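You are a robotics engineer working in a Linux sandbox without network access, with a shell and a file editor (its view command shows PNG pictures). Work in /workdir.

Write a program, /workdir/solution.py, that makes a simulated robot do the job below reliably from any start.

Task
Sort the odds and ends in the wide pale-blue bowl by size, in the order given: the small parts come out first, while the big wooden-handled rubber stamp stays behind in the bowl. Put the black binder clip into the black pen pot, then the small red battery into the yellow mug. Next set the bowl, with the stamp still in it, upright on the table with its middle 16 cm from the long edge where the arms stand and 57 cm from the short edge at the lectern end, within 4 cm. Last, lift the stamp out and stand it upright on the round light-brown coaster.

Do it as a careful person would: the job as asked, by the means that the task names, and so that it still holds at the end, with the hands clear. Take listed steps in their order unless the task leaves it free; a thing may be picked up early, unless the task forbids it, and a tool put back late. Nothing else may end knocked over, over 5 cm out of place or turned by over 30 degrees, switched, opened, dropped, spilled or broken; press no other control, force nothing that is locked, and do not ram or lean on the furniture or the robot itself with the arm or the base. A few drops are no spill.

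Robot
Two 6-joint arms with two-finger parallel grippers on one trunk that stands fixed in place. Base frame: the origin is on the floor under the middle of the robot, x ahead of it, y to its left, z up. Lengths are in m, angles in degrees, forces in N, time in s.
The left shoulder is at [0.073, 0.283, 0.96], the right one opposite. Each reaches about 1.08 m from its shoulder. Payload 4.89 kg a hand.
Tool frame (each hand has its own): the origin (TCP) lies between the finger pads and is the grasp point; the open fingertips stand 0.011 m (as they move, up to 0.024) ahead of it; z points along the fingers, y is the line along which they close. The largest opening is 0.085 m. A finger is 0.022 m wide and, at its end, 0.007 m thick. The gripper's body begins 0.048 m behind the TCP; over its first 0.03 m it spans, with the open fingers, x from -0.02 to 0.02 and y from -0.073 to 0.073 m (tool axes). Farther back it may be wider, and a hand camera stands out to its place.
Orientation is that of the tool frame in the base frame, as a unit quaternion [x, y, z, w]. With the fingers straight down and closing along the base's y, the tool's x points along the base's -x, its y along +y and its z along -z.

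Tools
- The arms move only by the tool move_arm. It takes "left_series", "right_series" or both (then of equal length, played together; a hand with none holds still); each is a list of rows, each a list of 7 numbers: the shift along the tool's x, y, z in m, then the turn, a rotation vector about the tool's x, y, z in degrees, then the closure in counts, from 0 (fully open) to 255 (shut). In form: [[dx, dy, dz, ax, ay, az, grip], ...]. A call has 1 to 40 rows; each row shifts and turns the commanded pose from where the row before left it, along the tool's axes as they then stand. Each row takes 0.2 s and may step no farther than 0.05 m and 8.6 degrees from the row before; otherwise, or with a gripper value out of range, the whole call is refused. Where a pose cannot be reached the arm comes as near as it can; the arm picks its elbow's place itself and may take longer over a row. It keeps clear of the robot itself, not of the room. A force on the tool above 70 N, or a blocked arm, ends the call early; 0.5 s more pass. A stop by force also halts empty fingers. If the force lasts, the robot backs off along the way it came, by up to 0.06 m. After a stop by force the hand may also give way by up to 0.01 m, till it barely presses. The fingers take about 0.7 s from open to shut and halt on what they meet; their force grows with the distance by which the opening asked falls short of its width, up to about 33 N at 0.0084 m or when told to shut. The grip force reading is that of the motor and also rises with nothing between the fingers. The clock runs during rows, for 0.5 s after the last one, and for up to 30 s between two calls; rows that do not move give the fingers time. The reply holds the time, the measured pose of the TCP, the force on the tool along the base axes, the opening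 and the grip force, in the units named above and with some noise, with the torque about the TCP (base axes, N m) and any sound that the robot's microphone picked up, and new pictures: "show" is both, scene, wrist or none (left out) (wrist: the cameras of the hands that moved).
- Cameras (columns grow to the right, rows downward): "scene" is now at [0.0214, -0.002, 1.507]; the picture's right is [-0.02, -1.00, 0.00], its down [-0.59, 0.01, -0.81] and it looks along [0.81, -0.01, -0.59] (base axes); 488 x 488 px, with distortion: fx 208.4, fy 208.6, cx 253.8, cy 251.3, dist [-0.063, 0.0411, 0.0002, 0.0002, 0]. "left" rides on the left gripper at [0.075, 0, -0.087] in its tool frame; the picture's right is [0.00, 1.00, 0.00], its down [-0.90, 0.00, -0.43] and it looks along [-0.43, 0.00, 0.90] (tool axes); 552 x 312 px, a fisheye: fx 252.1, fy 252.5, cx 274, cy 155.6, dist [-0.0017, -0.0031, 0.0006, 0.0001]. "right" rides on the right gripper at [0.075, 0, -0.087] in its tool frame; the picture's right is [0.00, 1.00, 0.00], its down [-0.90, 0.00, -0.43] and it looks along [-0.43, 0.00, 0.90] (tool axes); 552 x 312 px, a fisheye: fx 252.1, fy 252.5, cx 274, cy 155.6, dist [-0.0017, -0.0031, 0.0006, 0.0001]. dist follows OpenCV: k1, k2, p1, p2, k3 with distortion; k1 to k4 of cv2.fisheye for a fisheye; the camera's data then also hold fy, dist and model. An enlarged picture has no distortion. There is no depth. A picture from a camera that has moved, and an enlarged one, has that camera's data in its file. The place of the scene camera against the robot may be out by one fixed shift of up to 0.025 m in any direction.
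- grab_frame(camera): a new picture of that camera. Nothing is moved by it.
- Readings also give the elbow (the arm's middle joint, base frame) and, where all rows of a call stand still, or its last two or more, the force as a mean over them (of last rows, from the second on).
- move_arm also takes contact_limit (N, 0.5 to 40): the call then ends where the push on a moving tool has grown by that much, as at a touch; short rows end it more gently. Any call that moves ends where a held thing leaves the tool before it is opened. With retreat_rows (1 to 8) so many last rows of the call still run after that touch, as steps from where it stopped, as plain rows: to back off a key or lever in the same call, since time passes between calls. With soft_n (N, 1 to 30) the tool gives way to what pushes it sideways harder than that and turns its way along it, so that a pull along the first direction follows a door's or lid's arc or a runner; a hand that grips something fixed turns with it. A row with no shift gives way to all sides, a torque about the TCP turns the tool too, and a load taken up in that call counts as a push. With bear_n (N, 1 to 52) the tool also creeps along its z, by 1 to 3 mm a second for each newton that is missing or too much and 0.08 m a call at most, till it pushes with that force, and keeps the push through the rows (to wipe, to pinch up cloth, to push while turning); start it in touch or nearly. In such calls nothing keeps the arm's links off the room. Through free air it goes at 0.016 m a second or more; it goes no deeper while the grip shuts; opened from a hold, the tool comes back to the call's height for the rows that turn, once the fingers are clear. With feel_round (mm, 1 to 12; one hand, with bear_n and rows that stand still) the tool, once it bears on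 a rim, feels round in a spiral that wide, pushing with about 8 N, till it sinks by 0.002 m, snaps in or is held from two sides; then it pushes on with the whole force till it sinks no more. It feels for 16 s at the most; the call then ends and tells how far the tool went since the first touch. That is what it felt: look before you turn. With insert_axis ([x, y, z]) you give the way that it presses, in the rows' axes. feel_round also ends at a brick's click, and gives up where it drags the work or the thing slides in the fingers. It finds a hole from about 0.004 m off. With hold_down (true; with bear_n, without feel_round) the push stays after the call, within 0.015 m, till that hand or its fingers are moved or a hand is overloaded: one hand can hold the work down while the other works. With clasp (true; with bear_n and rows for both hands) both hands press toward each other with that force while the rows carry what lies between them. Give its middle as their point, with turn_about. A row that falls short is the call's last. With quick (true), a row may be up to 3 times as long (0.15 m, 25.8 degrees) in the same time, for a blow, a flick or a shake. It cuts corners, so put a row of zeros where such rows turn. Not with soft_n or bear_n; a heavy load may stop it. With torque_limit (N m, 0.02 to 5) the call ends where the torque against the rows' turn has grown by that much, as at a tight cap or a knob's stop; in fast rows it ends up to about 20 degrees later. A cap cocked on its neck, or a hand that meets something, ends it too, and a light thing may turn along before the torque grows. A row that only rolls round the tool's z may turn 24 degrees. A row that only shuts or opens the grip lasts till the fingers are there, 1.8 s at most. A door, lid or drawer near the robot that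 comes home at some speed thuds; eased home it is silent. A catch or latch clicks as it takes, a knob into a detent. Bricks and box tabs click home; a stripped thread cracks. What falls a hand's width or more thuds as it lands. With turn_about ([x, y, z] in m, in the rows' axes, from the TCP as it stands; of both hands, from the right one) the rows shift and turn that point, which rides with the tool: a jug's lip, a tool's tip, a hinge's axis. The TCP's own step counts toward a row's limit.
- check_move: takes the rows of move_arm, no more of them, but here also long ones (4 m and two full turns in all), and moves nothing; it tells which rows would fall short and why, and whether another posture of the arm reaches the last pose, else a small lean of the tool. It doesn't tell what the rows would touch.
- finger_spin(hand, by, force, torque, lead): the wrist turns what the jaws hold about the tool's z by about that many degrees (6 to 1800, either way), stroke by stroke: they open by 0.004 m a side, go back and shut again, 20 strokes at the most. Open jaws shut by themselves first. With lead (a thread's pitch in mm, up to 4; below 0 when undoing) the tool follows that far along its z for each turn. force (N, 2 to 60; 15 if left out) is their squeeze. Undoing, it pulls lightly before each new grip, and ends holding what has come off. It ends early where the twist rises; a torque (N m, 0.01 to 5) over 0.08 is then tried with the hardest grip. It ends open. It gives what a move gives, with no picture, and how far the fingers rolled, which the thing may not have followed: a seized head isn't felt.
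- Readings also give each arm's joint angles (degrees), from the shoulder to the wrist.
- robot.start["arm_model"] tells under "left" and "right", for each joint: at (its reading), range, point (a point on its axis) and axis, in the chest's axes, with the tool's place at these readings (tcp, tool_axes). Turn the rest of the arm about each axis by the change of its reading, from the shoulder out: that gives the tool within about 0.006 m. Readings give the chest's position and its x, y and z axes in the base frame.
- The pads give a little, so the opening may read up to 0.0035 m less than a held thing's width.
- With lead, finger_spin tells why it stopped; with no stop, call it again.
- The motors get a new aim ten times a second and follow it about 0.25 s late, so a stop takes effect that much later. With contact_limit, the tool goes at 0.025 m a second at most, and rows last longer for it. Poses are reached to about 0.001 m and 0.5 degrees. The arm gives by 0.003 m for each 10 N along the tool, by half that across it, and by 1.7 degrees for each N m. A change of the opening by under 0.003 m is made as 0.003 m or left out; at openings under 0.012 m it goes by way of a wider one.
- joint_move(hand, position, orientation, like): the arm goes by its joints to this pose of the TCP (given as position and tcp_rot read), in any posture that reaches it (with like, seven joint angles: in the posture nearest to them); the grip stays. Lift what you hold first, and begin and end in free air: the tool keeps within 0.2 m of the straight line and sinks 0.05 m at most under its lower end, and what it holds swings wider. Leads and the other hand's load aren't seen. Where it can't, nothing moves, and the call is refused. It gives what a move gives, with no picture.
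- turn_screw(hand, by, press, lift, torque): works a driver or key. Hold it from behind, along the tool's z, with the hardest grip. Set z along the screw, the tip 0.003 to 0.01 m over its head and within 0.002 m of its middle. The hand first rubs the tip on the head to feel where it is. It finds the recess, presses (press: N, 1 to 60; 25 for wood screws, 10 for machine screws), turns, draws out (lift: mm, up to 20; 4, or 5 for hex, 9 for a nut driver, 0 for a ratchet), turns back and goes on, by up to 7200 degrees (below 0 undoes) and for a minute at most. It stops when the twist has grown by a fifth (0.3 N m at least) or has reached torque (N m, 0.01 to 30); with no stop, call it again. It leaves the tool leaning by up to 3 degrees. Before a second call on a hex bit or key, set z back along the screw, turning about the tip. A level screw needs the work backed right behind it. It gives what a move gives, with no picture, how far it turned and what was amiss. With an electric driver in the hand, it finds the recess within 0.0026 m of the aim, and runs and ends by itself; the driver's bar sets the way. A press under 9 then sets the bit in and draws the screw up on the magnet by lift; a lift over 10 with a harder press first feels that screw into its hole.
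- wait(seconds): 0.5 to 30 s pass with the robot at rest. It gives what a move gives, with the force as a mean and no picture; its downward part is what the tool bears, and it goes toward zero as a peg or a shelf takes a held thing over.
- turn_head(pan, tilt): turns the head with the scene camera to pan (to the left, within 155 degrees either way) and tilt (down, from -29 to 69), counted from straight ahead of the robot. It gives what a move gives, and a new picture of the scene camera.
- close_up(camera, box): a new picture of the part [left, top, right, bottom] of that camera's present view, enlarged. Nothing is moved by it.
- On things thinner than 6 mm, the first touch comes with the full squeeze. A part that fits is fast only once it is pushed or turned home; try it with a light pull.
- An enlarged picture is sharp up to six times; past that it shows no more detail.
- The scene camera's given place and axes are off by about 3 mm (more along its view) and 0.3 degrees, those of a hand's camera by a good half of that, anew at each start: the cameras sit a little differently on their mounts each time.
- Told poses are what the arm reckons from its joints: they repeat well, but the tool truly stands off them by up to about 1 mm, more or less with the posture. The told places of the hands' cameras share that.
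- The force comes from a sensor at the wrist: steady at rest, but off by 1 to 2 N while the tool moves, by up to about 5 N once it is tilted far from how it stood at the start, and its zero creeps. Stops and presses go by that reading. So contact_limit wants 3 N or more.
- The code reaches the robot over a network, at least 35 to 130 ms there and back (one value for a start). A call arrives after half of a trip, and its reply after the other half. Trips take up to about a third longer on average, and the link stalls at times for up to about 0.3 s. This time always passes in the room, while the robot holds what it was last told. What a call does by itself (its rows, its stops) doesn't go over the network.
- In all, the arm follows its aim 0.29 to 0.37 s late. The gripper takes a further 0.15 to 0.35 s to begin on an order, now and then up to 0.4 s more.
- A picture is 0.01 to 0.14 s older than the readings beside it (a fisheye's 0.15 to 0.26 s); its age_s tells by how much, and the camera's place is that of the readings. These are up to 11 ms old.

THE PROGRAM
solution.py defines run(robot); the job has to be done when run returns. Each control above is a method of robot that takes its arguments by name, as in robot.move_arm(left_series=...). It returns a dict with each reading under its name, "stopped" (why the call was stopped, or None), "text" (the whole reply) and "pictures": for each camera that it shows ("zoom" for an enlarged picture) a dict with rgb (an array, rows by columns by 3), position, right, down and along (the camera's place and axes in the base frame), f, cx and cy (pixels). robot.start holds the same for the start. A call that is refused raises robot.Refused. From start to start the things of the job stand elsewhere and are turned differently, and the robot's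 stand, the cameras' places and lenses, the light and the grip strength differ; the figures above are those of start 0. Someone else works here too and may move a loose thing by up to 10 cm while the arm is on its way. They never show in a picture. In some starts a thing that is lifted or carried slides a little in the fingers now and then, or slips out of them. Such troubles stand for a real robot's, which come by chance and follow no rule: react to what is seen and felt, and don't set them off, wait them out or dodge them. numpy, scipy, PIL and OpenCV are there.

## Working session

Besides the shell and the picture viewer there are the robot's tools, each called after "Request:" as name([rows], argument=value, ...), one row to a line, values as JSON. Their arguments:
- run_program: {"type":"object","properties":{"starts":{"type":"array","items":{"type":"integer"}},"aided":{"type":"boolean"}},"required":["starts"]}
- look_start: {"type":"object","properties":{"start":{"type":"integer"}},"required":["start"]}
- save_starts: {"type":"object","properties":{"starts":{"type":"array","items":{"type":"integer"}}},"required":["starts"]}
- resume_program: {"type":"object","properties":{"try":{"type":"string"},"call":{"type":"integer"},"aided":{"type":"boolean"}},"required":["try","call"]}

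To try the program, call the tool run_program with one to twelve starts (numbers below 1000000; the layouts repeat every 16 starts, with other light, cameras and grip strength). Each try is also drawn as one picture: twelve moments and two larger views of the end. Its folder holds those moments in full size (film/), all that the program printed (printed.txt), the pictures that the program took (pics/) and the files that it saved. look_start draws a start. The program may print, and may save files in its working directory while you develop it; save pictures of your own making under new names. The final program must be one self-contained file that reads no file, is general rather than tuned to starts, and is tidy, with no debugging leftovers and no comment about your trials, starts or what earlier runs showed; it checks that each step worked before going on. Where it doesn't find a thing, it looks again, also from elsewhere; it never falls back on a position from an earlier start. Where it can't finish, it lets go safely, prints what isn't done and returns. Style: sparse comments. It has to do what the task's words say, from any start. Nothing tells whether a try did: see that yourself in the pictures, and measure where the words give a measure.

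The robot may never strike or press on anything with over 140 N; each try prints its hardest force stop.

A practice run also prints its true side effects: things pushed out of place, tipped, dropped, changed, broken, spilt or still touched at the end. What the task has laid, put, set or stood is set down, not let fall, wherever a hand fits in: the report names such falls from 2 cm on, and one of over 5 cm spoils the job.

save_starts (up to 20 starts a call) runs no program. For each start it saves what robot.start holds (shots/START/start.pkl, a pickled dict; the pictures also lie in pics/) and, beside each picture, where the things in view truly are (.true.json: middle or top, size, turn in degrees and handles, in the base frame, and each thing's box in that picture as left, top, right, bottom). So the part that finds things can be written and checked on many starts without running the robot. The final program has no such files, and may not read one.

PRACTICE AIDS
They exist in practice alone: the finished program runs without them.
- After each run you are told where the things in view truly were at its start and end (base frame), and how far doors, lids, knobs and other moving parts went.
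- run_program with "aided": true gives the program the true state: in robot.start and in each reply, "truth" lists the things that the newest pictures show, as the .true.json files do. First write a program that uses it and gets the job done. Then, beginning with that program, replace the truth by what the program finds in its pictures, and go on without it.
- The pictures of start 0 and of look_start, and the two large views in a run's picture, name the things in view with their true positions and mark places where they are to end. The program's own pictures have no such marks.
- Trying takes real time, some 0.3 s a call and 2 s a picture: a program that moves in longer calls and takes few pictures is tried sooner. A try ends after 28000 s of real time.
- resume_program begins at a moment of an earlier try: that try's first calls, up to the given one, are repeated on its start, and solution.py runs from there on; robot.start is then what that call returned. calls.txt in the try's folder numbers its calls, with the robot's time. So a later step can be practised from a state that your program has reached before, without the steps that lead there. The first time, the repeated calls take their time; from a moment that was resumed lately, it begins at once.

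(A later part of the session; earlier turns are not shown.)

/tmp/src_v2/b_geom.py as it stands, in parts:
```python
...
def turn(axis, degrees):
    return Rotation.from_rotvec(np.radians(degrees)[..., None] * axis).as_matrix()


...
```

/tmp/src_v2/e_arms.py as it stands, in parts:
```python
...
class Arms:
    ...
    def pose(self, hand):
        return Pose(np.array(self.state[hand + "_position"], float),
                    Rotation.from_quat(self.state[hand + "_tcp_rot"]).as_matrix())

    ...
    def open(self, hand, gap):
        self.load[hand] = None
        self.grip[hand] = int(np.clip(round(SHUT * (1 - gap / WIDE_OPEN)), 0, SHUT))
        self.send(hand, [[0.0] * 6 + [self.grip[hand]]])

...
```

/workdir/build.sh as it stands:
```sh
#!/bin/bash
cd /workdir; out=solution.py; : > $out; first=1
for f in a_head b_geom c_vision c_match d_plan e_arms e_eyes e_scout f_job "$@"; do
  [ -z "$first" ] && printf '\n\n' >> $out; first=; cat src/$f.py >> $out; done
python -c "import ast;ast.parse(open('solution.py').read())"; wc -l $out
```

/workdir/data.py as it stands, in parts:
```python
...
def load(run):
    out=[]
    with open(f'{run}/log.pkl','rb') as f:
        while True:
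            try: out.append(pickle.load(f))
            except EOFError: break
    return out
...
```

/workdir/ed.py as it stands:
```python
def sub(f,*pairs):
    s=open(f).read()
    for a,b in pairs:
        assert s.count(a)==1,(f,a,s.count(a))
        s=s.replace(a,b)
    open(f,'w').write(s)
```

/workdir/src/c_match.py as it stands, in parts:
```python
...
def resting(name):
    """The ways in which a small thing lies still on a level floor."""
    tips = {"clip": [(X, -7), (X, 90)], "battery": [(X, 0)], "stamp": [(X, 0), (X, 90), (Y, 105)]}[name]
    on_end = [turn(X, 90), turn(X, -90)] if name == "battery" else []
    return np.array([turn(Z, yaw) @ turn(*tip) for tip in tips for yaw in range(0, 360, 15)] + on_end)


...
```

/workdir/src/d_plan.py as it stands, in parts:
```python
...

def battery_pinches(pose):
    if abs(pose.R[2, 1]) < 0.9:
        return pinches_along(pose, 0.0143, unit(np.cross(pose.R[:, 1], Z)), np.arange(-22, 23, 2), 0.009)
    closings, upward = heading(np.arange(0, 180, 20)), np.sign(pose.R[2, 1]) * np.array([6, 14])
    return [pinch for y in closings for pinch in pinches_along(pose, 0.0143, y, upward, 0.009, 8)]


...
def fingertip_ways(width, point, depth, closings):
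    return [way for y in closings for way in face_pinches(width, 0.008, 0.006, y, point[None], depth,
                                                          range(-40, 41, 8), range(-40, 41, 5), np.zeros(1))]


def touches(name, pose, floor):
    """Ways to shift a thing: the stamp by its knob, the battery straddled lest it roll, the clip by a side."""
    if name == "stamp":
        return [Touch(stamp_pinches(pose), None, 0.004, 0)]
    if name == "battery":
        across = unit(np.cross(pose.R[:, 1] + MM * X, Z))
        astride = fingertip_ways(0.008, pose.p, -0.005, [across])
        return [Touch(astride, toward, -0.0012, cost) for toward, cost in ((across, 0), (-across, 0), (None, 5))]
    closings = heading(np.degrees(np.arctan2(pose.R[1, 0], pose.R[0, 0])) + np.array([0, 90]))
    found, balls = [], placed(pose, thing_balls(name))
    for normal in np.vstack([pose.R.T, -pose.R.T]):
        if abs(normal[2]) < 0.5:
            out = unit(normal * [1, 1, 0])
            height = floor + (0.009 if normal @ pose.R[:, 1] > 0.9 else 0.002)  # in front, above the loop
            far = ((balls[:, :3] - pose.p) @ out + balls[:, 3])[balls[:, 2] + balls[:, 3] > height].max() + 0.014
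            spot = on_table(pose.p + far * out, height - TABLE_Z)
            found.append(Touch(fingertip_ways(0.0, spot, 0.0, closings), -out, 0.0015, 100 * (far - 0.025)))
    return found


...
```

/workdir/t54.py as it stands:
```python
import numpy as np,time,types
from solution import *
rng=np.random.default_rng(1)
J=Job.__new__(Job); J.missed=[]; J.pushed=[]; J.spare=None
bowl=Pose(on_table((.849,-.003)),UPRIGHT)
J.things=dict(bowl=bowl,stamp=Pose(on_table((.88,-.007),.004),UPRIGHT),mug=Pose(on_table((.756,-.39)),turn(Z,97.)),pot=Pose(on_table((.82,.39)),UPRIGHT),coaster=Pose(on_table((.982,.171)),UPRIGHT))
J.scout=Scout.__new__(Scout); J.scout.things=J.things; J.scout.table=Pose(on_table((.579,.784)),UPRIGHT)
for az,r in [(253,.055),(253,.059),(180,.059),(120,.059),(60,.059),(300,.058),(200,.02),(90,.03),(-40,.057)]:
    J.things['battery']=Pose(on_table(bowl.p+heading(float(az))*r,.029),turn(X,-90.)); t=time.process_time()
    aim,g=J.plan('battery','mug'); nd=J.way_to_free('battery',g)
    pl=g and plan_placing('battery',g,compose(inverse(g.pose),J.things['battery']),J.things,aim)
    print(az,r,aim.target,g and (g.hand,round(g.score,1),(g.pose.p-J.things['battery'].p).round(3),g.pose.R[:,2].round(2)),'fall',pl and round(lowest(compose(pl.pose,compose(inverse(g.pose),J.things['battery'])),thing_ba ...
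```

```bash
cd /workdir && cat src/b_geom.py src/dev_log.py src/dev_resume.py src/dev_fault.py src/dev_drop.py; cat ev.py
```

```text
# ---------------------------------------------------------------- geometry

def norm(v):
    return np.linalg.norm(v, axis=-1)


def unit(v):
    return v / np.maximum(norm(v), 1e-9)[..., None]


def dot(a, b):
    return (a * b).sum(-1)


def turn(axis, degrees):
    return Rotation.from_rotvec(np.radians(degrees)[..., None] * axis).as_matrix()


def heading(degrees):
    a = np.radians(degrees)
    return np.stack([np.cos(a), np.sin(a), 0 * a], -1)


def angle(a, b):
    return np.degrees(np.arccos(np.clip(dot(unit(a), unit(b)), -1, 1)))


def grid(*values):
    return [g.ravel().astype(float) for g in np.meshgrid(*values, indexing="ij")]


def frame(z, y):
    z = unit(z)
    y = unit(y - z * dot(y, z)[..., None])
    return np.stack([np.cross(y, z), y, z], -1)


def swing(a, b):
    return turn(unit(np.cross(a, b)), angle(a, b))


def leaning(lean, toward):
    """Direction of the fingers when the hand leans back toward that heading."""
    a = np.radians(lean)[..., None]
    return -np.sin(a) * heading(toward) - np.cos(a) * Z


def apply(pose, points):
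    return pose.p[..., None, :] + points @ np.swapaxes(pose.R, -1, -2)


def compose(a, b):
    return Pose(a.p + (a.R @ b.p[..., None])[..., 0], a.R @ b.R)


def inverse(a):
    back = np.swapaxes(a.R, -1, -2)
    return Pose(-(back @ a.p[..., None])[..., 0], back)


def shifted(pose, by):
    return Pose(pose.p + by, pose.R)


def pick_out(poses, i):
    return Pose(poses.p[i], poses.R[i])


def on_table(xy, height=0.0):
    return np.array([xy[0], xy[1], TABLE_Z + height])


def balls_of(boxes):
    balls = []
    for middle, half, radius in boxes:
        axes = [np.linspace(-h, h, 1 + int(np.ceil(2 * h / max(6, radius)))) for h in half]
        balls += [[*np.add(middle, c), radius] for c in itertools.product(*axes)]
    return np.array(balls) * MM


def ring(radius, z, n):
    return radius * heading(np.arange(n) * 360 / n) + z * Z


def thing_balls(name):
    if name in SOLID:
        return balls_of(SOLID[name])
    shape = ROUND[name]
    rings = [ring(shape.foot + (shape.radius - shape.foot) * k - 0.003, 0.003 + k * (shape.height - 0.006), 32)
             for k in (0, 0.5, 1)]
    return np.column_stack([np.vstack(rings), np.full(96, 0.003)])


def link_angle(gap):
    return np.arccos((gap / 2 / MM - 5.6) / 57.5)


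def tip_depth(gap):
    return (57.5 * np.sin(link_angle(gap)) - 33) * MM


def hand_balls(gap):
    """The gripper with its linkage and camera as balls (x, y, z, radius) in the tool frame."""
    g, tip, a = gap / 2 / MM, tip_depth(gap) / MM, link_angle(gap) - np.radians(57.3)
    knuckle = np.array([30.6 + 31.8 * np.cos(a), -83.5 + 31.8 * np.sin(a)])
    joint, heel = np.array([g + 7.6, tip - 44.5]), np.array([g + 25.6, tip - 51])
    boxes = [((0, g + 3.5, tip - 18.7), (7.5, 0, 15.2), 3.5), ((0, g + 10, tip - 25), (4, 0, 15), 3.5)]
    for start, end, n, half in ((heel, knuckle, 8, 7), (joint, heel, 3, 7), (joint, (13.2, -77.5), 8, 12)):
        boxes += [((0, *c), (half if k else 7, 0, 0), 6.1) for k, c in enumerate(np.linspace(start, end, n))]
    finger = balls_of(boxes)
    body = balls_of([((0, 0, -64), (0, 14, 0), 16), ((0, 0, -85), (0, 40, 0), 16), ((0, 0, -165), (0, 0, 28), 40),
                     ((-44, 0, -104), (0, 7, 9), 13), ((82, 0, -102), (0, 4, 0), 24), ((55, 0, -117), (8, 0, 0), 14)])
    return np.vstack([finger, finger * [1, -1, 1, 1], body])


def placed(pose, balls):
    return np.column_stack([apply(pose, balls[:, :3]), balls[:, 3]])


def with_load(gap, name, held):
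    return np.vstack([hand_balls(gap), placed(held, thing_balls(name))])


def lowest(pose, balls):
    return (apply(pose, balls[:, :3])[..., 2] - balls[:, 3]).min(-1)


def box_distance(points, middle, half, radius):
    return (norm(np.maximum(np.abs(points / MM - middle) - half, 0)) - radius) * MM


def distance_to(name, pose, points):
    local = (points - pose.p) @ pose.R
    if name in SOLID:
        return np.min([box_distance(local, *box) for box in SOLID[name]], 0)
    shape = ROUND[name]
    r, z = norm(local[..., :2]), local[..., 2]
    if name == "coaster":
        return np.hypot(np.maximum(r - shape.radius, 0), np.maximum(z - shape.height, 0))
    half = (shape.radius - shape.inner) / 2
    out, up = shape.radius - shape.foot, shape.height - half
    r = r - (shape.foot - half)
    k = np.clip((r * out + z * up) / (out * out + up * up), 0, 1)
    wall = np.hypot(r - k * out, z - k * up) - half
    return np.minimum(wall, box_distance(local, *HANDLE)) if name == "mug" else wall


def clearance(poses, balls, things):
    points = apply(poses, balls[:, :3])
    gaps = np.full(points.shape[:-1], 0.1)
    radii = np.broadcast_to(balls[:, 3], gaps.shape)
    for name, pose in things.items():
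        near = norm(points - pose.p) < 0.17
        gaps[near] = np.minimum(gaps[near], distance_to(name, pose, points[near]) - radii[near])
    return gaps.min(-1)


Posture = namedtuple("Posture", "slack roll wrist")


def posture(hand, poses):
    """Reach to spare (m; below zero out of reach), the last joint's angle and points on the wrist's housings."""
    side = SIDE[hand]
    base = np.array([0.06, 0.42 * side, 0.96])
    x, z = poses.R[..., 0], poses.R[..., 2]
    centre = poses.p - 0.242 * z
    d = centre - base
    azimuth = np.degrees(np.arctan2(d[..., 1], d[..., 0]) + side * np.arcsin(0.134 / np.maximum(norm(d[..., :2]), 0.2)))
    across = heading(azimuth + 90)
    link = unit(np.cross(z, across))
    inner = centre - 0.1 * link
    outer = inner + side * 0.134 * across
    stretch = norm(outer - base)
    roll = np.degrees(np.arctan2(dot(np.cross(-link, x), z), dot(-link, x)))
    slack = np.min([0.812 - stretch, stretch - 0.25, (168 - np.abs(roll)) * MM,
                    (62 - np.abs(angle(z, across) - 90)) * MM], 0)
    wrist = np.stack([centre, inner, (inner + outer) / 2, outer, inner - 0.02 * link, poses.p - 0.19 * z], -2)
    return Posture(slack, roll, wrist)


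def wrist_height(hand, poses):
    return posture(hand, poses).wrist[..., 2].min(-1) - 0.055 - TABLE_Z


def wrist_clearance(hand, poses, things):
    points = posture(hand, poses).wrist
    gaps = [distance_to(name, pose, points).min(-1) - 0.055 for name, pose in things.items()]
    return np.min(gaps + [wrist_height(hand, poses)], 0)


def between(hand, a, b, steps):
    """Poses on the way from a to b; the hand rolls the way that its last joint allows."""
    k = np.asarray(steps, float)[:, None]
    p, z = a.p + k * (b.p - a.p), unit(a.R[:, 2] + k * (b.R[:, 2] - a.R[:, 2]))
    R = swing(a.R[:, 2], z) @ a.R
    carried = swing(a.R[:, 2], b.R[:, 2]) @ a.R
    twist = np.degrees(np.arctan2(carried[:, 1] @ b.R[:, 0], carried[:, 0] @ b.R[:, 0]))
    twist += 360 * np.round((posture(hand, b).roll - posture(hand, a).roll - twist) / 360)
    return Pose(p, R @ turn(Z, k[:, 0] * twist))


def route(hand, corners, step=0.01, degrees=4.0):
    parts = []
    for a, b in zip(corners, corners[1:]):
        probe = between(hand, a, b, np.linspace(0, 1, 25)).R
        swept = np.degrees(Rotation.from_matrix(np.swapaxes(probe[:-1], 1, 2) @ probe[1:]).magnitude().max()) * 24
        n = int(np.ceil(max(norm(b.p - a.p) / step, swept / degrees, 1)))
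        parts.append(between(hand, a, b, np.arange(1, n + 1) / n))
    return Pose(np.vstack([w.p for w in parts]), np.vstack([w.R for w in parts]))
import pickle as _pickle, time as _time, builtins as _b
_out = []
def _log(*a):
    if not _out: _out.append(open('out.txt', 'w'))
    _b.print(*a, file=_out[0], flush=True)
def _r(v, k=1e3, n=1): return np.round(np.asarray(v, float) * k, n).tolist()
class _Spy:
    def __init__(self, robot):
        self._r = robot; self.Refused = robot.Refused; self.start = robot.start; self._n = 0; self.tag = ''; self.t = 0
        self._f = open('log.pkl', 'wb'); self.truth = {}; self.job = None; self._keep('start', {}, robot.start)
    def _keep(self, name, kw, r):
        short = {'binder clip':'clip','pen pot':'pot','rechargeable cell':'battery','rinsing bowl':'bowl','rubber stamp':'stamp','water glass':'glass','meeting table':'table'}
        self.t = r.get('t', self.t)
        for t in r.get('truth') or []:
            n = short.get(t['name'], t['name'])
            if 'centre' in t and n in self.truth and np.linalg.norm(np.subtract(self.truth[n]['centre'], t['centre'])) > .003:
                _log('   ~ truth', n, self.truth[n]['centre'], '->', t['centre'], t.get('yaw'), t.get('tilt'), 'call', self._n)
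            self.truth[n] = t
        if r.get('stopped'): _log('   ~ stopped', self._n, r['stopped'][:110])
        for l in r.get('text', '').split('\n'):
            if 'sound' in l or 'heard' in l or 'out of reach' in l: _log('   ~', self._n, l[:160])
        _pickle.dump(dict(n=self._n, call=name, kw=kw, tag=self.tag, reply={k: v for k, v in r.items() if k != 'pictures'},
                          pics={c: {k: v for k, v in p.items() if k != 'rgb'} | {'png': cv2.imencode('.png', p['rgb'])[1]} for c, p in (r.get('pictures') or {}).items()},
                          truth=dict(self.truth), things={k: tuple(v) for k, v in self.job.things.items()} if self.job else {},
                          error=dict(self.job.scout.eyes.error) if self.job else {}), self._f); self._f.flush()
    def __getattr__(self, name):
        def call(**kw):
            r = getattr(self._r, name)(**kw); self._n += 1; self._keep(name, kw, r); return r
        return call
_spy = []
def _err(name, pose):
    t = _spy[0].truth.get(name)
    if not t: return ''
    if name == 'table': return 'rel top %s yaw %.1f' % (_r((pose.p - t['top'])[:2]), np.degrees(np.arctan2(pose.R[1, 0], pose.R[0, 0])))
    c = np.array(t['centre']); p = apply(pose, np.array([{'clip': [0, .0145, 0], 'stamp': [0, 0, .0385]}.get(name, [0, 0, 0.])]))[0]
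    if name == 'mug': c = c - .0185 * heading(t['yaw'])
    return 'err %s' % _r((p - c)[:3 if name in SOLID else 2])
_credible = credible
def credible(name, fit, share=1.0):
    ok = _credible(name, fit, share)
    line = (name, 'none') if fit is None else (name, 'ok ' if ok else 'NO ', '%.2f %.2f' % fit[1:], _r(fit.pose.p, 1, 3), 'tilt %.0f' % angle(fit.pose.R[:, 2], Z) if name in SOLID else '', _err(name, fit.pose))
    if line != getattr(credible, 'last', None): _log('      ', _spy[0]._n, *line)
    credible.last = line
    return ok
def _wrap(cls, name, show=lambda r: ''):
    f = getattr(cls, name)
    def g(self, *a, **k):
        text = name + ' ' + ' '.join(x for x in a if isinstance(x, str)); old = _spy[0].tag; _spy[0].tag = text
        _log('%5.1f #%d' % (_spy[0].t, _spy[0]._n), text); t0 = _time.process_time()
        try: r = f(self, *a, **k)
        except Exception as e:
            _log('   !!', text, type(e).__name__, e if isinstance(e, Stuck) else ''); raise
        finally: _spy[0].tag = old
        s = show(r) if show(r) else ''
        if s: _log('    ->', text, s, 'cpu %.1f' % (_time.process_time() - t0))
        return r
    setattr(cls, name, g)
for _n in ('find_table', 'find_round', 'look_into_bowl', 'look_into', 'look_at', 'survey'): _wrap(Scout, _n)
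for _n in ('take', 'push', 'move_aside', 'deliver', 'back_off', 'look_ahead', 'fell'): _wrap(Job, _n)
for _n in ('unmoved', 'insert', 'set_down'): _wrap(Job, _n, lambda r: '' if r else 'FALSE')
_choose = Job.choose
def _choose2(self, name, aim, things):
    t0 = _time.process_time(); s, g = _choose(self, name, aim, things)
    if things is self.things: _log('    -> choose', name, aim.target, 'NONE' if g is None else '%s score %.1f/%.1f at %s z %s w %.3f' % (g.hand, g.score, s, _r(g.pose.p, 1, 3), _r(g.pose.R[:, 2], 1, 2), g.width), 'cpu %.1f' % (_time.process_time() - t0))
    return s, g
Job.choose = _choose2
_free = Job.way_to_free
def _free2(self, name, grasp):
    t0 = _time.process_time(); d = _free(self, name, grasp)
    if d: _log('    -> choose drag', d.name, d.press.hand, 'score %.1f/%.1f' % (d.press.score, d.score), 'z', _r(d.press.pose.R[:, 2], 1, 2), 'by', _r(compose(d.motion, self.things[d.name]).p - self.things[d.name].p), 'twist %.0f' % np.degrees(np.arctan2(d.motion.R[1, 0], d.motion.R[0, 0])), 'lift', d.lift, 'cpu %.1f' % (_time.process_time() - t0))
    return d
Job.way_to_free = _free2
_cal = Eyes.calibrate
def _calibrate(self, hand, *a):
    _cal(self, hand, *a); _log('    calibrated', hand, None if self.error[hand] is None else _r(self.error[hand]))
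Eyes.calibrate = _calibrate
_shut = Arms.shut
def _shut2(self, hand, width):
    _shut(self, hand, width); _log('    shut', self.gap(hand))
Arms.shut = _shut2
_init = Job.__init__
def _init2(self, robot):
    _init(self, robot); robot.job = self
Job.__init__ = _init2
_run = run
def run(robot):
    _spy[:] = [_Spy(robot)]; _out.clear(); t0 = _time.process_time()
    try: _run(_spy[0])
    finally: _log('end t', _spy[0].t, 'calls', _spy[0]._n, 'cpu %.0f' % (_time.process_time() - t0))

_lal = Scout.look_at_load
def _lal2(self, hand):
    a = self.arms.load[hand].held; _lal(self, hand); _log('    -> sag', _r(norm(a.p - self.arms.load[hand].held.p)))
Scout.look_at_load = _lal2
_init3 = Job.__init__
def _init4(self, robot):
    robot.start = dict(robot.start, pictures={h: robot.grab_frame(camera=h)['pictures'][h] for h in SIDE})
    _init3(self, robot)
Job.__init__ = _init4
def _work(self):
    s, arms = self.scout, self.arms
    s.table = Pose(on_table((0.579, 0.835)), UPRIGHT); s.unseen = set(); self.spare = on_table((0.85, 0.05))
    for n, xy in dict(bowl=(0.744, 0.261), pot=(0.92, 0.419), mug=(0.634, -0.315), coaster=(1.021, 0.105), glass=(0.71, 0.48)).items():
        self.things[n] = Pose(on_table(xy), UPRIGHT)
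    self.things['stamp'] = Pose(on_table((0.775, 0.256), 0.004), UPRIGHT)
    self.finished |= {'clip', 'battery', 'bowl'}
    at = shifted(arms.pose('left'), -0.078 * Z)
    self.grasp = grasp = Grasp(5, 'left', at, withdrawn('stamp', at, hand_balls(0.05)), 0.05, 0.03)
    arms.grip['left'] = SHUT; arms.load['left'] = Load('stamp', compose(inverse(at), self.things['stamp']), arms.gap('left'))
    try: self.deliver('stamp', self.aim('stamp', 'coaster'), grasp)
    except Lost as lost: self.fell(*lost.args)
    self.back_off(); self.finished.add('stamp')
    self.see_to('stamp'); self.see_to('bowl')
Job.work = _work
_DROPS = ['clip', 'battery', 'bowl', 'stamp']; _SHIFTS = []; _SALT = 5
_fault = {}
_send = Arms.send
def _send2(self, hand, rows, **options):
    load = self.load[hand]; rng = _fault['rng']
    if load and load.name in _fault['drops'] and _spy[0].tag.startswith('deliver') and not options and len(rows) > 6:
        k = int(rng.integers(3, len(rows) - 2)); _fault['drops'].remove(load.name)
        wide = int(SHUT * (1 - (load.gap + (0.03 if load.name == 'bowl' else 0.012)) / WIDE_OPEN))
        _log('   FAULT drop', load.name, k, len(rows))
        self.state = self.robot.move_arm(**{hand + '_series': rows[:k - 2] + [r[:6] + [wide] for r in rows[k - 2:k + 1]] + [[0] * 6 + [wide]] * 2})
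        self.load[hand] = None
        raise Lost(load.name, compose(self.pose(hand), load.held))
    return _send(self, hand, rows, **options)
Arms.send = _send2
_plan = Job.plan
def _plan2(self, name, target):
    for n in (name, target):
        if n in _fault['shifts'] and (n == target or _fault['rng'].uniform() < 2):
            _fault['shifts'].remove(n); rng = _fault['rng']
            by = heading(rng.uniform(0, 360)) * (rng.uniform(.03, .1) if n in ROUND else rng.uniform(.005, .03))
            n = n if n in ROUND or rng.uniform() < .5 or not self.scout.is_in(n, 'bowl') else 'bowl'; by = by * (3 if n == 'bowl' and name != 'bowl' else 1)
            _log('   FAULT shift', n, _r(by)); self.scout.put(n, shifted(self.things[n], by)); break
    return _plan(self, name, target)
Job.plan = _plan2
_run2 = run
def run(robot):
    seed = int(abs(robot.start['pictures']['scene']['position'][0]) * 1e5 + robot.start['pictures']['scene']['f'] * 10) + _SALT
    _fault.update(rng=np.random.default_rng(seed), drops=list(_DROPS), shifts=list(_SHIFTS))
    _run2(robot)
_SALT = 1; _OVER = 'bowl'
_fault = {}
_deliver = Job.deliver
def _deliver2(self, name, aim, grasp):
    rng = _fault['rng']; hand = grasp.hand; arms = self.arms
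    if name in _fault['drops'] and aim.target == TARGET[name]:
        _fault['drops'].remove(name); load = arms.load[hand]
        over = _OVER if _OVER != 'target' else TARGET[name]
        r = .06 * np.sqrt(rng.uniform()) if over == 'bowl' else rng.uniform(.045, .07)
        for _ in range(30):
            spot = on_table(self.things[over].p + heading(rng.uniform(0, 360)) * r, .125 if over == 'bowl' else .15)
            goal = Pose(spot, turn(Z, rng.uniform(-90, 90)) @ DOWN)
            if posture(hand, goal).slack > .005: break
        self.scout.go(hand, goal, (0.11, .17))
        _log('   FAULT drop', name, _r(spot))
        arms.state = arms.robot.move_arm(**{hand + '_series': [[0] * 6 + [int(SHUT * (1 - (load.gap + .012) / WIDE_OPEN))]] * 4}); arms.load[hand] = None
        raise Lost(name, compose(arms.pose(hand), load.held))
    return _deliver(self, name, aim, grasp)
Job.deliver = _deliver2
def _work(self):
    seed = int(abs(self.arms.robot.start['pictures']['scene']['position'][0]) * 1e5 + self.arms.robot.start['pictures']['scene']['f'] * 10) + _SALT
    _fault.update(rng=np.random.default_rng(seed), drops=['clip', 'clip', 'battery', 'battery'])
    self.scout.survey(); self.see_to('clip'); self.see_to('battery')
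Job.work = _work
TRIES = 11
import sys,re,numpy as np
for f in sys.argv[1:]:
    print('==',f); prev=None
    for l in open(f):
        if l.startswith('    held'):
            v=np.array([float(x) for x in re.search(r'\[(.*)\]',l).group(1).split()])
            if prev is not None and np.linalg.norm(v-prev)>2.6: print('   slide',name,v-prev,l.strip()[-24:])
            prev=v
        elif 'score' in l: prev=None; name=l.split()[0]
        elif 'moved' in l:
            m=re.findall(r'\[(.*?)\]',l)
            if len(m)<2 or np.linalg.norm(np.subtract(*[eval(x) for x in m[:2]]))>.012: print(l.rstrip()[:150])
        elif l.startswith(('LOST','   ~')): print(re.sub(r"'(name|size)': .*?[\]'],",'',l.rstrip())[:190])
```

```bash
cd /workdir && cat > /tmp/e1.py <<'EOF'
import ed
ed.sub('src/d_plan.py',
('''def battery_pinches(pose):
    if abs(pose.R[2, 1]) < 0.9:
''','''def on_end(battery):
    return abs(battery.R[2, 1]) > 0.9


def battery_pinches(pose):
    if not on_end(pose):
'''),
('''        astride = fingertip_ways(0.008, pose.p, -0.005, [across])
''','''        astride = [] if on_end(pose) else fingertip_ways(0.008, pose.p, -0.005, [across])
'''))
ed.sub('src/c_match.py',
('''    on_end = [turn(X, 90), turn(X, -90)] if name == "battery" else []
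    return np.array([turn(Z, yaw) @ turn(*tip) for tip in tips for yaw in range(0, 360, 15)] + on_end)
''','''    standing = [turn(X, 90), turn(X, -90)] if name == "battery" else []
    return np.array([turn(Z, yaw) @ turn(*tip) for tip in tips for yaw in range(0, 360, 15)] + standing)
'''))
EOF
PYTHONPATH=. python /tmp/e1.py && ./build.sh && PYTHONPATH=.:$PYTHONPATH python t54.py; cat t45.py | head -50
```

```text
1736 solution.py
253 0.055 mug ('right', np.float64(5.2), array([-0.001, -0.004,  0.029]), array([ 0.09,  0.26, -0.96])) fall 0.016 nudge None 2.6s
253 0.059 mug ('right', np.float64(1.5), array([-0.001, -0.004,  0.029]), array([ 0.09,  0.26, -0.96])) fall 0.016 nudge None 2.4s
180 0.059 mug ('right', np.float64(0.0), array([-0.004, -0.001,  0.029]), array([ 0.27,  0.05, -0.96])) fall 0.016 nudge None 23.4s
120 0.059 mug ('right', np.float64(-0.1), array([-0.003,  0.003,  0.029]), array([ 0.18, -0.21, -0.96])) fall 0.016 nudge None 26.4s
60 0.059 mug ('right', np.float64(-0.5), array([-0.004, -0.005,  0.028]), array([ 0.27,  0.33, -0.9 ])) fall 0.018 nudge None 19.6s
300 0.058 mug ('right', np.float64(0.6), array([ 0.   , -0.004,  0.029]), array([-0.03,  0.28, -0.96])) fall 0.016 nudge None 19.6s
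200 0.02 mug ('right', np.float64(6.9), array([ 0.   , -0.   ,  0.021]), array([ 0.,  0., -1.])) fall 0.023 nudge None 2.5s
90 0.03 mug ('right', np.float64(6.7), array([-0.002,  0.   ,  0.021]), array([ 0.14, -0.02, -0.99])) fall 0.023 nudge None 2.4s
-40 0.057 mug ('right', np.float64(1.3), array([-0.002, -0.001,  0.029]), array([ 0.11,  0.09, -0.99])) fall 0.015 nudge None 2.2s
import glob,pickle,sys,numpy as np,data
from multiprocessing import Pool
from solution import *
def true_round(r,name):
    t=r['truth'][name]; return Pose(on_table(np.array(t['centre'])-(name=='mug')*.0185*heading(t['yaw'])),UPRIGHT)
def job(run):
    L=data.load(run); out=[]; G={c:white_balance(data.pic(L[0],c)['rgb']) for c in L[0]['pics']}; once={}
    out.append((run[5:],0,'gains',*[G[c].round(3).tolist() for c in ('left','right','scene')]))
    for i,r in enumerate(L):
        if r['call']!='close_up': continue
        cam,tag=r['kw']['camera'],r['tag'].split(); items=[]
        if not tag: continue
        if cam=='scene': items=[('S-'+n,n,true_round(r,n),SLIDES) for n in ROUND if n in r['truth'] and 'glass' not in n]
        elif tag[0]=='find_round' and tag[-1] in r['truth']: items=[(tag[-1],tag[-1],true_round(r,tag[-1]),FLOATS)]
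        elif tag[0]=='find_table':
            t=r['truth']['table']['top']; items=[('table','table',Pose(on_table(np.array(t)+[-.361,1.027,0]),UPRIGHT),RESTS)]
        elif tag[0] in('look_into_bowl','look_at') and i+1<len(L):
            for n in SOLID:
                b=L[i+1]['things'].get(n)
                if b and n in r['truth'] and (tag[0]=='look_into_bowl' or tag[-1]==n) and norm(middle_of(n,Pose(*b))-r['truth'][n]['centre'])<(0.03 if n=='stamp' else 0.016) and norm(np.array(data.pic(r)['position'])-b[0])<0.32 and (tag[0]=='look_at' or apart(b[0],true_round(r,'bowl').p)<.07): items.append((n,n,Pose(*b),FLOATS))
        key=(cam,*tag); once[key]=once.get(key,0)+1
        if not items or once[key]>3: continue
        d=data.pic(r); ps=[Picture(d,np.ones(3)),Picture(d,G[cam])]
        for label,n,pose,fr in items:
            if n!='table' and not ps[0].shows(apply(pose,LOOKS[n].lines.at)).mean()>0.8: continue
            f=refine(LOOKS[n],[ps[1]],single(pose),0.008 if n in ROUND else 0.003,fr,0.001)
            a,b=[match(LOOKS[n],[p],single(f.pose),0.0007) for p in ps]
            out.append((run[5:],r['n'],label,round(float(a.outline[0]),2),round(float(b.outline[0]),2),round(float(a.colour[0]),2),round(float(b.colour[0]),2)))
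    return out
if __name__=='__main__':
    runs={r.split('start')[1]:r for r in sorted(glob.glob('runs/0[23][0-9]_start*')) if glob.glob(r+'/log.pkl') and '030_' not in r}
    with Pool(2) as pool: R=[x for o in pool.map(job,list(runs.values())) for x in o]
    pickle.dump(R,open('/tmp/cs.pkl','wb'))
    S=np.array([r[5] for r in R if r[2]=='gains']); print('scene gains',S.mean(0),S.std(0),S.min(0),S.max(0))
    for label in sorted({r[2] for r in R}-{'gains'}):
        A=np.array([r[3:] for r in R if r[2]==label]); q=lambda k:np.percentile(A[:,k],[0,2,10,50]).round(2)
        print(label,len(A),'least',LEAST[label.replace('S-','')],'outline',q(1),'colour before',q(2),'after',q(3))
```

```bash
cd /workdir && PYTHONPATH=.:$PYTHONPATH timeout 560 python t45.py 2>&1 | tail -20; ./build.sh dev_log
```

```text
scene gains [1.013      1.         0.99557778] [0.03271764 0.         0.02617504] [0.96100003 1.         0.92699999] [1.14199996 1.         1.04299998]
S-bowl 45 least (0.28, 0.55) outline [0.43 0.46 0.47 0.58] colour before [0.72 0.79 0.82 0.89] after [0.8  0.81 0.83 0.89]
S-coaster 45 least (0.3, 0.7) outline [0.4  0.41 0.42 0.5 ] colour before [0.77 0.77 0.8  0.94] after [0.78 0.78 0.81 0.94]
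S-mug 66 least (0.25, 0.55) outline [0.32 0.35 0.4  0.48] colour before [0.69 0.73 0.82 0.92] after [0.81 0.84 0.86 0.91]
S-pot 63 least (0.38, 0.5) outline [0.46 0.55 0.58 0.63] colour before [0.91 0.94 0.95 0.98] after [0.94 0.95 0.96 0.98]
battery 121 least (0.3, 0.3) outline [0.28 0.52 0.58 0.67] colour before [0.24 0.38 0.49 0.61] after [0.26 0.36 0.5  0.62]
bowl 194 least (0.28, 0.55) outline [0.48 0.52 0.54 0.58] colour before [0.49 0.78 1.   1.  ] after [0.72 0.98 1.   1.  ]
clip 68 least (0.36, 0.42) outline [0.12 0.28 0.41 0.58] colour before [0.42 0.49 0.69 0.7 ] after [0.42 0.49 0.7  0.7 ]
coaster 79 least (0.3, 0.7) outline [0.74 0.84 0.93 0.96] colour before [0.85 0.87 0.98 1.  ] after [0.65 0.84 0.98 1.  ]
mug 93 least (0.25, 0.55) outline [0.46 0.57 0.68 0.77] colour before [0.23 0.55 0.83 0.97] after [0.84 0.91 0.95 0.97]
pot 102 least (0.38, 0.5) outline [0.67 0.68 0.8  0.89] colour before [0.7  0.78 0.92 1.  ] after [0.69 0.8  0.91 1.  ]
stamp 206 least (0.2, 0.6) outline [0.38 0.39 0.42 0.49] colour before [0.49 0.64 0.77 0.9 ] after [0.64 0.68 0.78 0.9 ]
table 90 least (0.35, 0.65) outline [0.63 0.65 0.7  0.82] colour before [0.64 0.65 0.67 0.84] after [0.63 0.66 0.67 0.84]
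1832 solution.py
```

```bash
cd /workdir && python - <<'EOF'
import pickle
R=pickle.load(open('/tmp/cs.pkl','rb'))
for lab,k in (('coaster',4),('stamp',5),('battery',4),('table',6)):
    print(lab,sorted([r for r in R if r[2]==lab],key=lambda r:r[6])[:k])
EOF
```

```text
coaster [('032_start121', 82, 'coaster', 0.97, 0.97, 0.95, 0.65), ('032_start121', 102, 'coaster', 0.98, 0.98, 0.85, 0.7), ('031_start56', 98, 'coaster', 0.97, 0.97, 0.96, 0.95), ('032_start49', 126, 'coaster', 0.92, 0.92, 0.96, 0.96)]
stamp [('023_start35', 62, 'stamp', 0.54, 0.54, 0.65, 0.64), ('024_start8', 19, 'stamp', 0.46, 0.46, 0.64, 0.65), ('023_start45', 62, 'stamp', 0.5, 0.5, 0.56, 0.66), ('024_start8', 27, 'stamp', 0.51, 0.52, 0.65, 0.67), ('032_start113', 61, 'stamp', 0.52, 0.53, 0.49, 0.68)]
battery [('025_start37', 75, 'battery', 0.28, 0.28, 0.24, 0.26), ('024_start13', 55, 'battery', 0.37, 0.37, 0.3, 0.29), ('035_start138', 27, 'battery', 0.67, 0.67, 0.35, 0.33), ('032_start49', 67, 'battery', 0.54, 0.55, 0.48, 0.4)]
table [('022_start9', 6, 'table', 0.65, 0.65, 0.64, 0.63), ('031_start57', 6, 'table', 0.73, 0.73, 0.65, 0.65), ('022_start14', 6, 'table', 0.71, 0.71, 0.66, 0.66), ('024_start0', 6, 'table', 0.74, 0.74, 0.67, 0.66), ('028_start112', 7, 'table', 0.68, 0.68, 0.66, 0.66), ('032_start49', 6, 'table', 0.71, 0.71, 0.66, 0.66)]
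```

Request:
run_program(starts=[138,267,237,243,274,234,208,142], aided=true)

```text
start 138: the program ran to its end; ended at 275 s after 117 calls; force stops 0; side effects: none; picture: runs/040_start138/film.png
truly, at the start (base frame, m): binder clip middle [0.8, 0.088, 0.762], turned -1.0 degrees; pen pot middle [0.871, 0.413, 0.799], turned -19.0 degrees; rechargeable cell middle [0.791, 0.034, 0.761], turned 0.0 degrees; mug middle [0.654, -0.33, 0.797], turned 77.0 degrees; rinsing bowl middle [0.8, 0.05, 0.783], turned 0.0 degrees; meeting table top [0.89, -0.192, 0.75], turned 0.0 degrees; rubber stamp middle [0.831, 0.045, 0.792], turned 0.0 degrees; coaster middle [0.966, 0.086, 0.753], turned 0.0 degrees; water glass middle [0.66, 0.48, 0.81], turned 0.0 degrees; tall glass middle [0.88, -0.2, 0.825], turned 0.0 degrees
truly, at the end (base frame, m): binder clip middle [0.863, 0.417, 0.762], turned 34.0 degrees; pen pot middle [0.87, 0.412, 0.799], turned -19.0 degrees; rechargeable cell middle [0.644, -0.34, 0.764], turned -34.0 degrees; mug middle [0.654, -0.33, 0.797], turned 77.0 degrees; rinsing bowl middle [0.695, 0.257, 0.783], turned -5.0 degrees; meeting table top [0.89, -0.192, 0.75], turned 0.0 degrees; rubber stamp middle [0.966, 0.084, 0.794], turned 1.0 degrees; coaster middle [0.966, 0.086, 0.753], turned 0.0 degrees; water glass middle [0.66, 0.48, 0.81], turned 0.0 degrees; agenda middle [0.66, 0.632, 0.75], its own corners [[0.562, 0.549, 0.751], [0.771, 0.567, 0.75], [0.758, 0.715, 0.75], [0.549, 0.697, 0.75]], 100% lying open
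truly, parts that move: phone stopwatch key slides from 0 (shut) to 1 (open) mm: -0 at the start, -0 to -0 on the way, -0 at the end; speech length dial turns from 0 (shut) to 180 (open) degrees: 0 at the start, 0 to 0 on the way, 0 at the end; start and stop key slides from 0 (shut) to 2 (open) mm: -0 at the start, -0 to -0 on the way, -0 at the end; timer power switch slides from 0 (shut) to 12 (open) mm: 0 at the start, 0 to 0 on the way, 0 at the end
All done.

start 267: the program ran to its end; ended at 244 s after 106 calls; force stops 0; side effects: none; picture: runs/040_start267/film.png
truly, at the start (base frame, m): binder clip middle [0.8, 0.088, 0.762], turned -1.0 degrees; pen pot middle [0.864, 0.421, 0.799], turned -22.0 degrees; rechargeable cell middle [0.791, 0.034, 0.761], turned 0.0 degrees; mug middle [0.672, -0.12, 0.797], turned -11.0 degrees; rinsing bowl middle [0.8, 0.05, 0.783], turned 0.0 degrees; meeting table top [0.89, -0.192, 0.75], turned 0.0 degrees; rubber stamp middle [0.831, 0.045, 0.792], turned 0.0 degrees; coaster middle [0.987, 0.114, 0.753], turned 163.0 degrees; water glass middle [0.66, 0.48, 0.81], turned 0.0 degrees
truly, at the end (base frame, m): binder clip middle [0.859, 0.429, 0.762], turned 26.0 degrees; pen pot middle [0.864, 0.421, 0.799], turned -22.0 degrees; rechargeable cell middle [0.654, -0.115, 0.764], turned 33.0 degrees; mug middle [0.672, -0.121, 0.797], turned -11.0 degrees; rinsing bowl middle [0.695, 0.26, 0.783], turned -4.0 degrees; meeting table top [0.89, -0.192, 0.75], turned 0.0 degrees; rubber stamp middle [0.986, 0.114, 0.794], turned -30.0 degrees; coaster middle [0.987, 0.114, 0.753], turned 163.0 degrees; water glass middle [0.66, 0.48, 0.81], turned 0.0 degrees; agenda middle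 [0.66, 0.632, 0.75], its own corners [[0.562, 0.549, 0.751], [0.771, 0.567, 0.75], [0.758, 0.715, 0.75], [0.549, 0.697, 0.75]], 100% lying open
truly, parts that move: phone stopwatch key slides from 0 (shut) to 1 (open) mm: -0 at the start, -0 to -0 on the way, -0 at the end; speech length dial turns from 0 (shut) to 180 (open) degrees: 0 at the start, 0 to 0 on the way, 0 at the end; timer power switch slides from 0 (shut) to 12 (open) mm: 0 at the start, 0 to 0 on the way, 0 at the end; start and stop key slides from 0 (shut) to 2 (open) mm: -0 at the start, -0 to -0 on the way, -0 at the end; reset key slides from 0 (shut) to 2 (open) mm: -0 at the start, -0 to -0 on the way, -0 at the end
All done.

start 237: the program ran to its end; ended at 251 s after 105 calls; force stops 0; side effects: none; picture: runs/040_start237/film.png
truly, at the start (base frame, m): binder clip middle [0.8, 0.088, 0.762], turned -1.0 degrees; pen pot middle [0.891, 0.395, 0.799], turned -112.0 degrees; rechargeable cell middle [0.791, 0.034, 0.761], turned 0.0 degrees; mug middle [0.732, -0.161, 0.797], turned 18.0 degrees; rinsing bowl middle [0.8, 0.05, 0.783], turned 0.0 degrees; meeting table top [0.89, -0.192, 0.75], turned 0.0 degrees; rubber stamp middle [0.831, 0.045, 0.792], turned 0.0 degrees; coaster middle [0.987, 0.168, 0.753], turned -97.0 degrees; water glass middle [0.66, 0.48, 0.81], turned 0.0 degrees; agenda middle [0.66, 0.632, 0.75], its own corners [[0.562, 0.549, 0.751], [0.771, 0.567, 0.75], [0.758, 0.715, 0.75], [0.549, 0.697, 0.75]], 100% lying open; sugar sachet middle [0.815, 0.575, 0.752], turned -35.0 degrees; tall glass middle [0.88, -0.2, 0.825], turned 0.0 degrees
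truly, at the end (base frame, m): binder clip middle [0.891, 0.398, 0.762], turned 15.0 degrees; pen pot middle [0.891, 0.395, 0.799], turned -112.0 degrees; rechargeable cell middle [0.716, -0.161, 0.764], turned -47.0 degrees; mug middle [0.732, -0.162, 0.797], turned 18.0 degrees; rinsing bowl middle [0.693, 0.262, 0.783], turned -4.0 degrees; meeting table top [0.89, -0.192, 0.75], turned 0.0 degrees; rubber stamp middle [0.988, 0.169, 0.794], turned -30.0 degrees; coaster middle [0.987, 0.168, 0.753], turned -97.0 degrees; water glass middle [0.66, 0.48, 0.81], turned 0.0 degrees; agenda middle [0.66, 0.632, 0.75], its own corners [[0.562, 0.549, 0.751], [0.771, 0.567, 0.75], [0.758, 0.715, 0.75], [0.549, 0.697, 0.75]], 100% lying open
truly, parts that move: phone stopwatch key slides from 0 (shut) to 1 (open) mm: -0 at the start, -0 to -0 on the way, -0 at the end; speech length dial turns from 0 (shut) to 180 (open) degrees: 0 at the start, 0 to 0 on the way, 0 at the end; timer power switch slides from 0 (shut) to 12 (open) mm: 0 at the start, 0 to 0 on the way, 0 at the end; start and stop key slides from 0 (shut) to 2 (open) mm: -0 at the start, -0 to -0 on the way, -0 at the end; reset key slides from 0 (shut) to 2 (open) mm: -0 at the start, -0 to -0 on the way, -0 at the end
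All done.

start 243: the program ran to its end; ended at 247 s after 105 calls; force stops 0; side effects: none; picture: runs/040_start243/film.png
truly, at the start (base frame, m): binder clip middle [0.75, 0.138, 0.762], turned -1.0 degrees; pen pot middle [0.837, 0.418, 0.799], turned 93.0 degrees; rechargeable cell middle [0.741, 0.084, 0.761], turned 0.0 degrees; mug middle [0.669, -0.093, 0.797], turned -98.0 degrees; rinsing bowl middle [0.75, 0.1, 0.783], turned 0.0 degrees; meeting table top [0.84, -0.143, 0.75], turned 0.0 degrees; rubber stamp middle [0.781, 0.095, 0.792], turned 0.0 degrees; coaster middle [0.931, 0.188, 0.753], turned -173.0 degrees; water glass middle [0.61, 0.53, 0.81], turned 0.0 degrees; sugar sachet middle [0.765, 0.625, 0.752], turned -35.0 degrees; agenda middle [0.61, 0.682, 0.75], its own corners [[0.512, 0.599, 0.751], [0.721, 0.617, 0.75], [0.708, 0.765, 0.75], [0.499, 0.747, 0.75]], 100% lying open; marker cap middle [0.654, 0.783, 0.76], turned -79.0 degrees
truly, at the end (base frame, m): binder clip middle [0.833, 0.425, 0.762], turned 33.0 degrees; pen pot middle [0.837, 0.418, 0.799], turned 93.0 degrees; rechargeable cell middle [0.675, -0.078, 0.764], turned -27.0 degrees; mug middle [0.669, -0.093, 0.797], turned -98.0 degrees; rinsing bowl middle [0.64, 0.315, 0.783], turned -2.0 degrees; meeting table top [0.84, -0.143, 0.75], turned 0.0 degrees; rubber stamp middle [0.932, 0.187, 0.794], turned 0.0 degrees; coaster middle [0.931, 0.188, 0.753], turned -173.0 degrees; water glass middle [0.61, 0.53, 0.81], turned 0.0 degrees; bell plunger middle [0.6, -0.75, 0.809], slid to -0.0 (shut 0.0, open 0.006); agenda middle [0.61, 0.682, 0.75], its own corners [[0.512, 0.599, 0.751], [0.721, 0.617, 0.75], [0.708, 0.765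, 0.75], [0.499, 0.747, 0.75]], 100% lying open
truly, parts that move: bell plunger slides from 0 (shut) to 6 (open) mm: -0 at the start, -0 to -0 on the way, -0 at the end; phone stopwatch key slides from 0 (shut) to 1 (open) mm: -0 at the start, -0 to -0 on the way, -0 at the end; speech length dial turns from 0 (shut) to 180 (open) degrees: 0 at the start, 0 to 0 on the way, 0 at the end; start and stop key slides from 0 (shut) to 2 (open) mm: -0 at the start, -0 to -0 on the way, -0 at the end; timer power switch slides from 0 (shut) to 12 (open) mm: 0 at the start, 0 to 0 on the way, 0 at the end; reset key slides from 0 (shut) to 2 (open) mm: -0 at the start, -0 to -0 on the way, -0 at the end; orange microphone switch slides from 0 (shut) to 10 (open) mm: -0 at the start, -0 to -0 on the way, -0 at the end
All done.

start 274: the program ran to its end; ended at 246 s after 104 calls; force stops 0; side effects: none; picture: runs/040_start274/film.png
truly, at the start (base frame, m): binder clip middle [0.8, 0.088, 0.762], turned -1.0 degrees; pen pot middle [0.968, 0.235, 0.799], turned -48.0 degrees; rechargeable cell middle [0.791, 0.034, 0.761], turned 0.0 degrees; mug middle [0.644, -0.323, 0.797], turned -44.0 degrees; rinsing bowl middle [0.8, 0.05, 0.783], turned 0.0 degrees; meeting table top [0.89, -0.192, 0.75], turned 0.0 degrees; rubber stamp middle [0.831, 0.045, 0.792], turned 0.0 degrees; coaster middle [0.97, 0.101, 0.753], turned 71.0 degrees; water glass middle [0.66, 0.48, 0.81], turned 0.0 degrees; tall glass middle [0.88, -0.2, 0.825], turned 0.0 degrees
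truly, at the end (base frame, m): binder clip middle [0.961, 0.241, 0.779], turned 37.0 degrees; pen pot middle [0.966, 0.235, 0.799], turned -48.0 degrees; rechargeable cell middle [0.63, -0.313, 0.764], turned -30.0 degrees; mug middle [0.644, -0.324, 0.797], turned -44.0 degrees; rinsing bowl middle [0.693, 0.257, 0.783], turned -4.0 degrees; meeting table top [0.89, -0.192, 0.75], turned 0.0 degrees; rubber stamp middle [0.969, 0.1, 0.794], turned -8.0 degrees; coaster middle [0.97, 0.101, 0.753], turned 71.0 degrees; water glass middle [0.66, 0.48, 0.81], turned 0.0 degrees; agenda middle [0.66, 0.632, 0.75], its own corners [[0.562, 0.549, 0.751], [0.771, 0.567, 0.75], [0.758, 0.715, 0.75], [0.549, 0.697, 0.75]], 100% lying open
truly, parts that move: phone stopwatch key slides from 0 (shut) to 1 (open) mm: -0 at the start, -0 to -0 on the way, -0 at the end; speech length dial turns from 0 (shut) to 180 (open) degrees: 0 at the start, 0 to 0 on the way, 0 at the end; start and stop key slides from 0 (shut) to 2 (open) mm: -0 at the start, -0 to -0 on the way, -0 at the end; timer power switch slides from 0 (shut) to 12 (open) mm: 0 at the start, 0 to 0 on the way, 0 at the end
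All done.

start 234: the program ran to its end; ended at 291 s after 132 calls; force stops 0; side effects: none; picture: runs/040_start234/film.png
truly, at the start (base frame, m): binder clip middle [0.8, 0.088, 0.762], turned -1.0 degrees; pen pot middle [0.871, 0.413, 0.799], turned -19.0 degrees; rechargeable cell middle [0.791, 0.034, 0.761], turned 0.0 degrees; mug middle [0.654, -0.33, 0.797], turned 77.0 degrees; rinsing bowl middle [0.8, 0.05, 0.783], turned 0.0 degrees; meeting table top [0.89, -0.192, 0.75], turned 0.0 degrees; rubber stamp middle [0.831, 0.045, 0.792], turned 0.0 degrees; coaster middle [0.966, 0.086, 0.753], turned 0.0 degrees; water glass middle [0.66, 0.48, 0.81], turned 0.0 degrees; agenda middle [0.66, 0.632, 0.75], its own corners [[0.562, 0.549, 0.751], [0.771, 0.567, 0.75], [0.758, 0.715, 0.75], [0.549, 0.697, 0.75]], 100% lying open; sugar sachet middle [0.815, 0.575, 0.752], turned -35.0 degrees
truly, at the end (base frame, m): binder clip middle [0.87, 0.416, 0.762], turned 34.0 degrees; pen pot middle [0.871, 0.413, 0.799], turned -19.0 degrees; rechargeable cell middle [0.644, -0.352, 0.764], turned -31.0 degrees; mug middle [0.653, -0.33, 0.797], turned 79.0 degrees; rinsing bowl middle [0.692, 0.262, 0.783], turned -2.0 degrees; meeting table top [0.89, -0.192, 0.75], turned 0.0 degrees; rubber stamp middle [0.966, 0.086, 0.794], turned 9.0 degrees; coaster middle [0.966, 0.086, 0.753], turned 0.0 degrees; water glass middle [0.66, 0.48, 0.81], turned 0.0 degrees; agenda middle [0.66, 0.632, 0.75], its own corners [[0.562, 0.549, 0.751], [0.771, 0.567, 0.75], [0.758, 0.715, 0.75], [0.549, 0.697, 0.75]], 100% lying open
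truly, parts that move: phone stopwatch key slides from 0 (shut) to 1 (open) mm: -0 at the start, -0 to -0 on the way, -0 at the end; speech length dial turns from 0 (shut) to 180 (open) degrees: 0 at the start, 0 to 0 on the way, 0 at the end; start and stop key slides from 0 (shut) to 2 (open) mm: -0 at the start, -0 to -0 on the way, -0 at the end; timer power switch slides from 0 (shut) to 12 (open) mm: 0 at the start, 0 to 0 on the way, 0 at the end; reset key slides from 0 (shut) to 2 (open) mm: -0 at the start, -0 to -0 on the way, -0 at the end
All done.

start 208: the program ran to its end; ended at 249 s after 105 calls; force stops 0; side effects: none; picture: runs/040_start208/film.png
truly, at the start (base frame, m): binder clip middle [0.85, 0.038, 0.762], turned -1.0 degrees; pen pot middle [0.936, 0.173, 0.799], turned -68.0 degrees; rechargeable cell middle [0.841, -0.016, 0.761], turned 0.0 degrees; mug middle [0.743, -0.335, 0.797], turned -32.0 degrees; rinsing bowl middle [0.85, 0.0, 0.783], turned 0.0 degrees; meeting table top [0.94, -0.243, 0.75], turned 0.0 degrees; rubber stamp middle [0.881, -0.005, 0.792], turned 0.0 degrees; coaster middle [1.028, 0.041, 0.753], turned -114.0 degrees; water glass middle [0.71, 0.43, 0.81], turned 0.0 degrees
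truly, at the end (base frame, m): binder clip middle [0.929, 0.178, 0.762], turned 50.0 degrees; pen pot middle [0.935, 0.173, 0.799], turned -67.0 degrees; rechargeable cell middle [0.723, -0.328, 0.764], turned -31.0 degrees; mug middle [0.743, -0.335, 0.797], turned -32.0 degrees; rinsing bowl middle [0.737, 0.209, 0.783], turned 0.0 degrees; meeting table top [0.94, -0.243, 0.75], turned 0.0 degrees; rubber stamp middle [1.026, 0.04, 0.794], turned 101.0 degrees; coaster middle [1.028, 0.041, 0.753], turned -114.0 degrees; water glass middle [0.71, 0.43, 0.81], turned 0.0 degrees
truly, parts that move: phone stopwatch key slides from 0 (shut) to 1 (open) mm: -0 at the start, -0 to -0 on the way, -0 at the end; speech length dial turns from 0 (shut) to 180 (open) degrees: 0 at the start, 0 to 0 on the way, 0 at the end; start and stop key slides from 0 (shut) to 2 (open) mm: -0 at the start, -0 to -0 on the way, -0 at the end; timer power switch slides from 0 (shut) to 12 (open) mm: 0 at the start, 0 to 0 on the way, 0 at the end
All done.

start 142: the program ran to its end; ended at 259 s after 108 calls; force stops 0; side effects: none; picture: runs/040_start142/film.png
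truly, at the start (base frame, m): binder clip middle [0.85, 0.038, 0.762], turned -1.0 degrees; pen pot middle [0.822, 0.39, 0.799], turned 33.0 degrees; rechargeable cell middle [0.841, -0.016, 0.761], turned 0.0 degrees; mug middle [0.756, -0.377, 0.797], turned 97.0 degrees; rinsing bowl middle [0.85, 0.0, 0.783], turned 0.0 degrees; meeting table top [0.94, -0.243, 0.75], turned 0.0 degrees; rubber stamp middle [0.881, -0.005, 0.792], turned 0.0 degrees; coaster middle [0.982, 0.171, 0.753], turned -40.0 degrees; water glass middle [0.71, 0.43, 0.81], turned 0.0 degrees
truly, at the end (base frame, m): binder clip middle [0.816, 0.396, 0.762], turned 31.0 degrees; pen pot middle [0.821, 0.389, 0.799], turned 33.0 degrees; rechargeable cell middle [0.755, -0.402, 0.764], turned -30.0 degrees; mug middle [0.756, -0.377, 0.797], turned 97.0 degrees; rinsing bowl middle [0.739, 0.212, 0.783], turned 1.0 degrees; meeting table top [0.94, -0.243, 0.75], turned 0.0 degrees; rubber stamp middle [0.984, 0.171, 0.794], turned -34.0 degrees; coaster middle [0.982, 0.171, 0.753], turned -40.0 degrees; water glass middle [0.71, 0.43, 0.81], turned 0.0 degrees
truly, parts that move: phone stopwatch key slides from 0 (shut) to 1 (open) mm: -0 at the start, -0 to -0 on the way, -0 at the end; speech length dial turns from 0 (shut) to 180 (open) degrees: 0 at the start, 0 to 0 on the way, 0 at the end; start and stop key slides from 0 (shut) to 2 (open) mm: -0 at the start, -0 to -0 on the way, -0 at the end; reset key slides from 0 (shut) to 2 (open) mm: -0 at the start, -0 to -0 on the way, -0 at the end; timer power switch slides from 0 (shut) to 12 (open) mm: 0 at the start, 0 to 0 on the way, 0 at the end
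All done.
```

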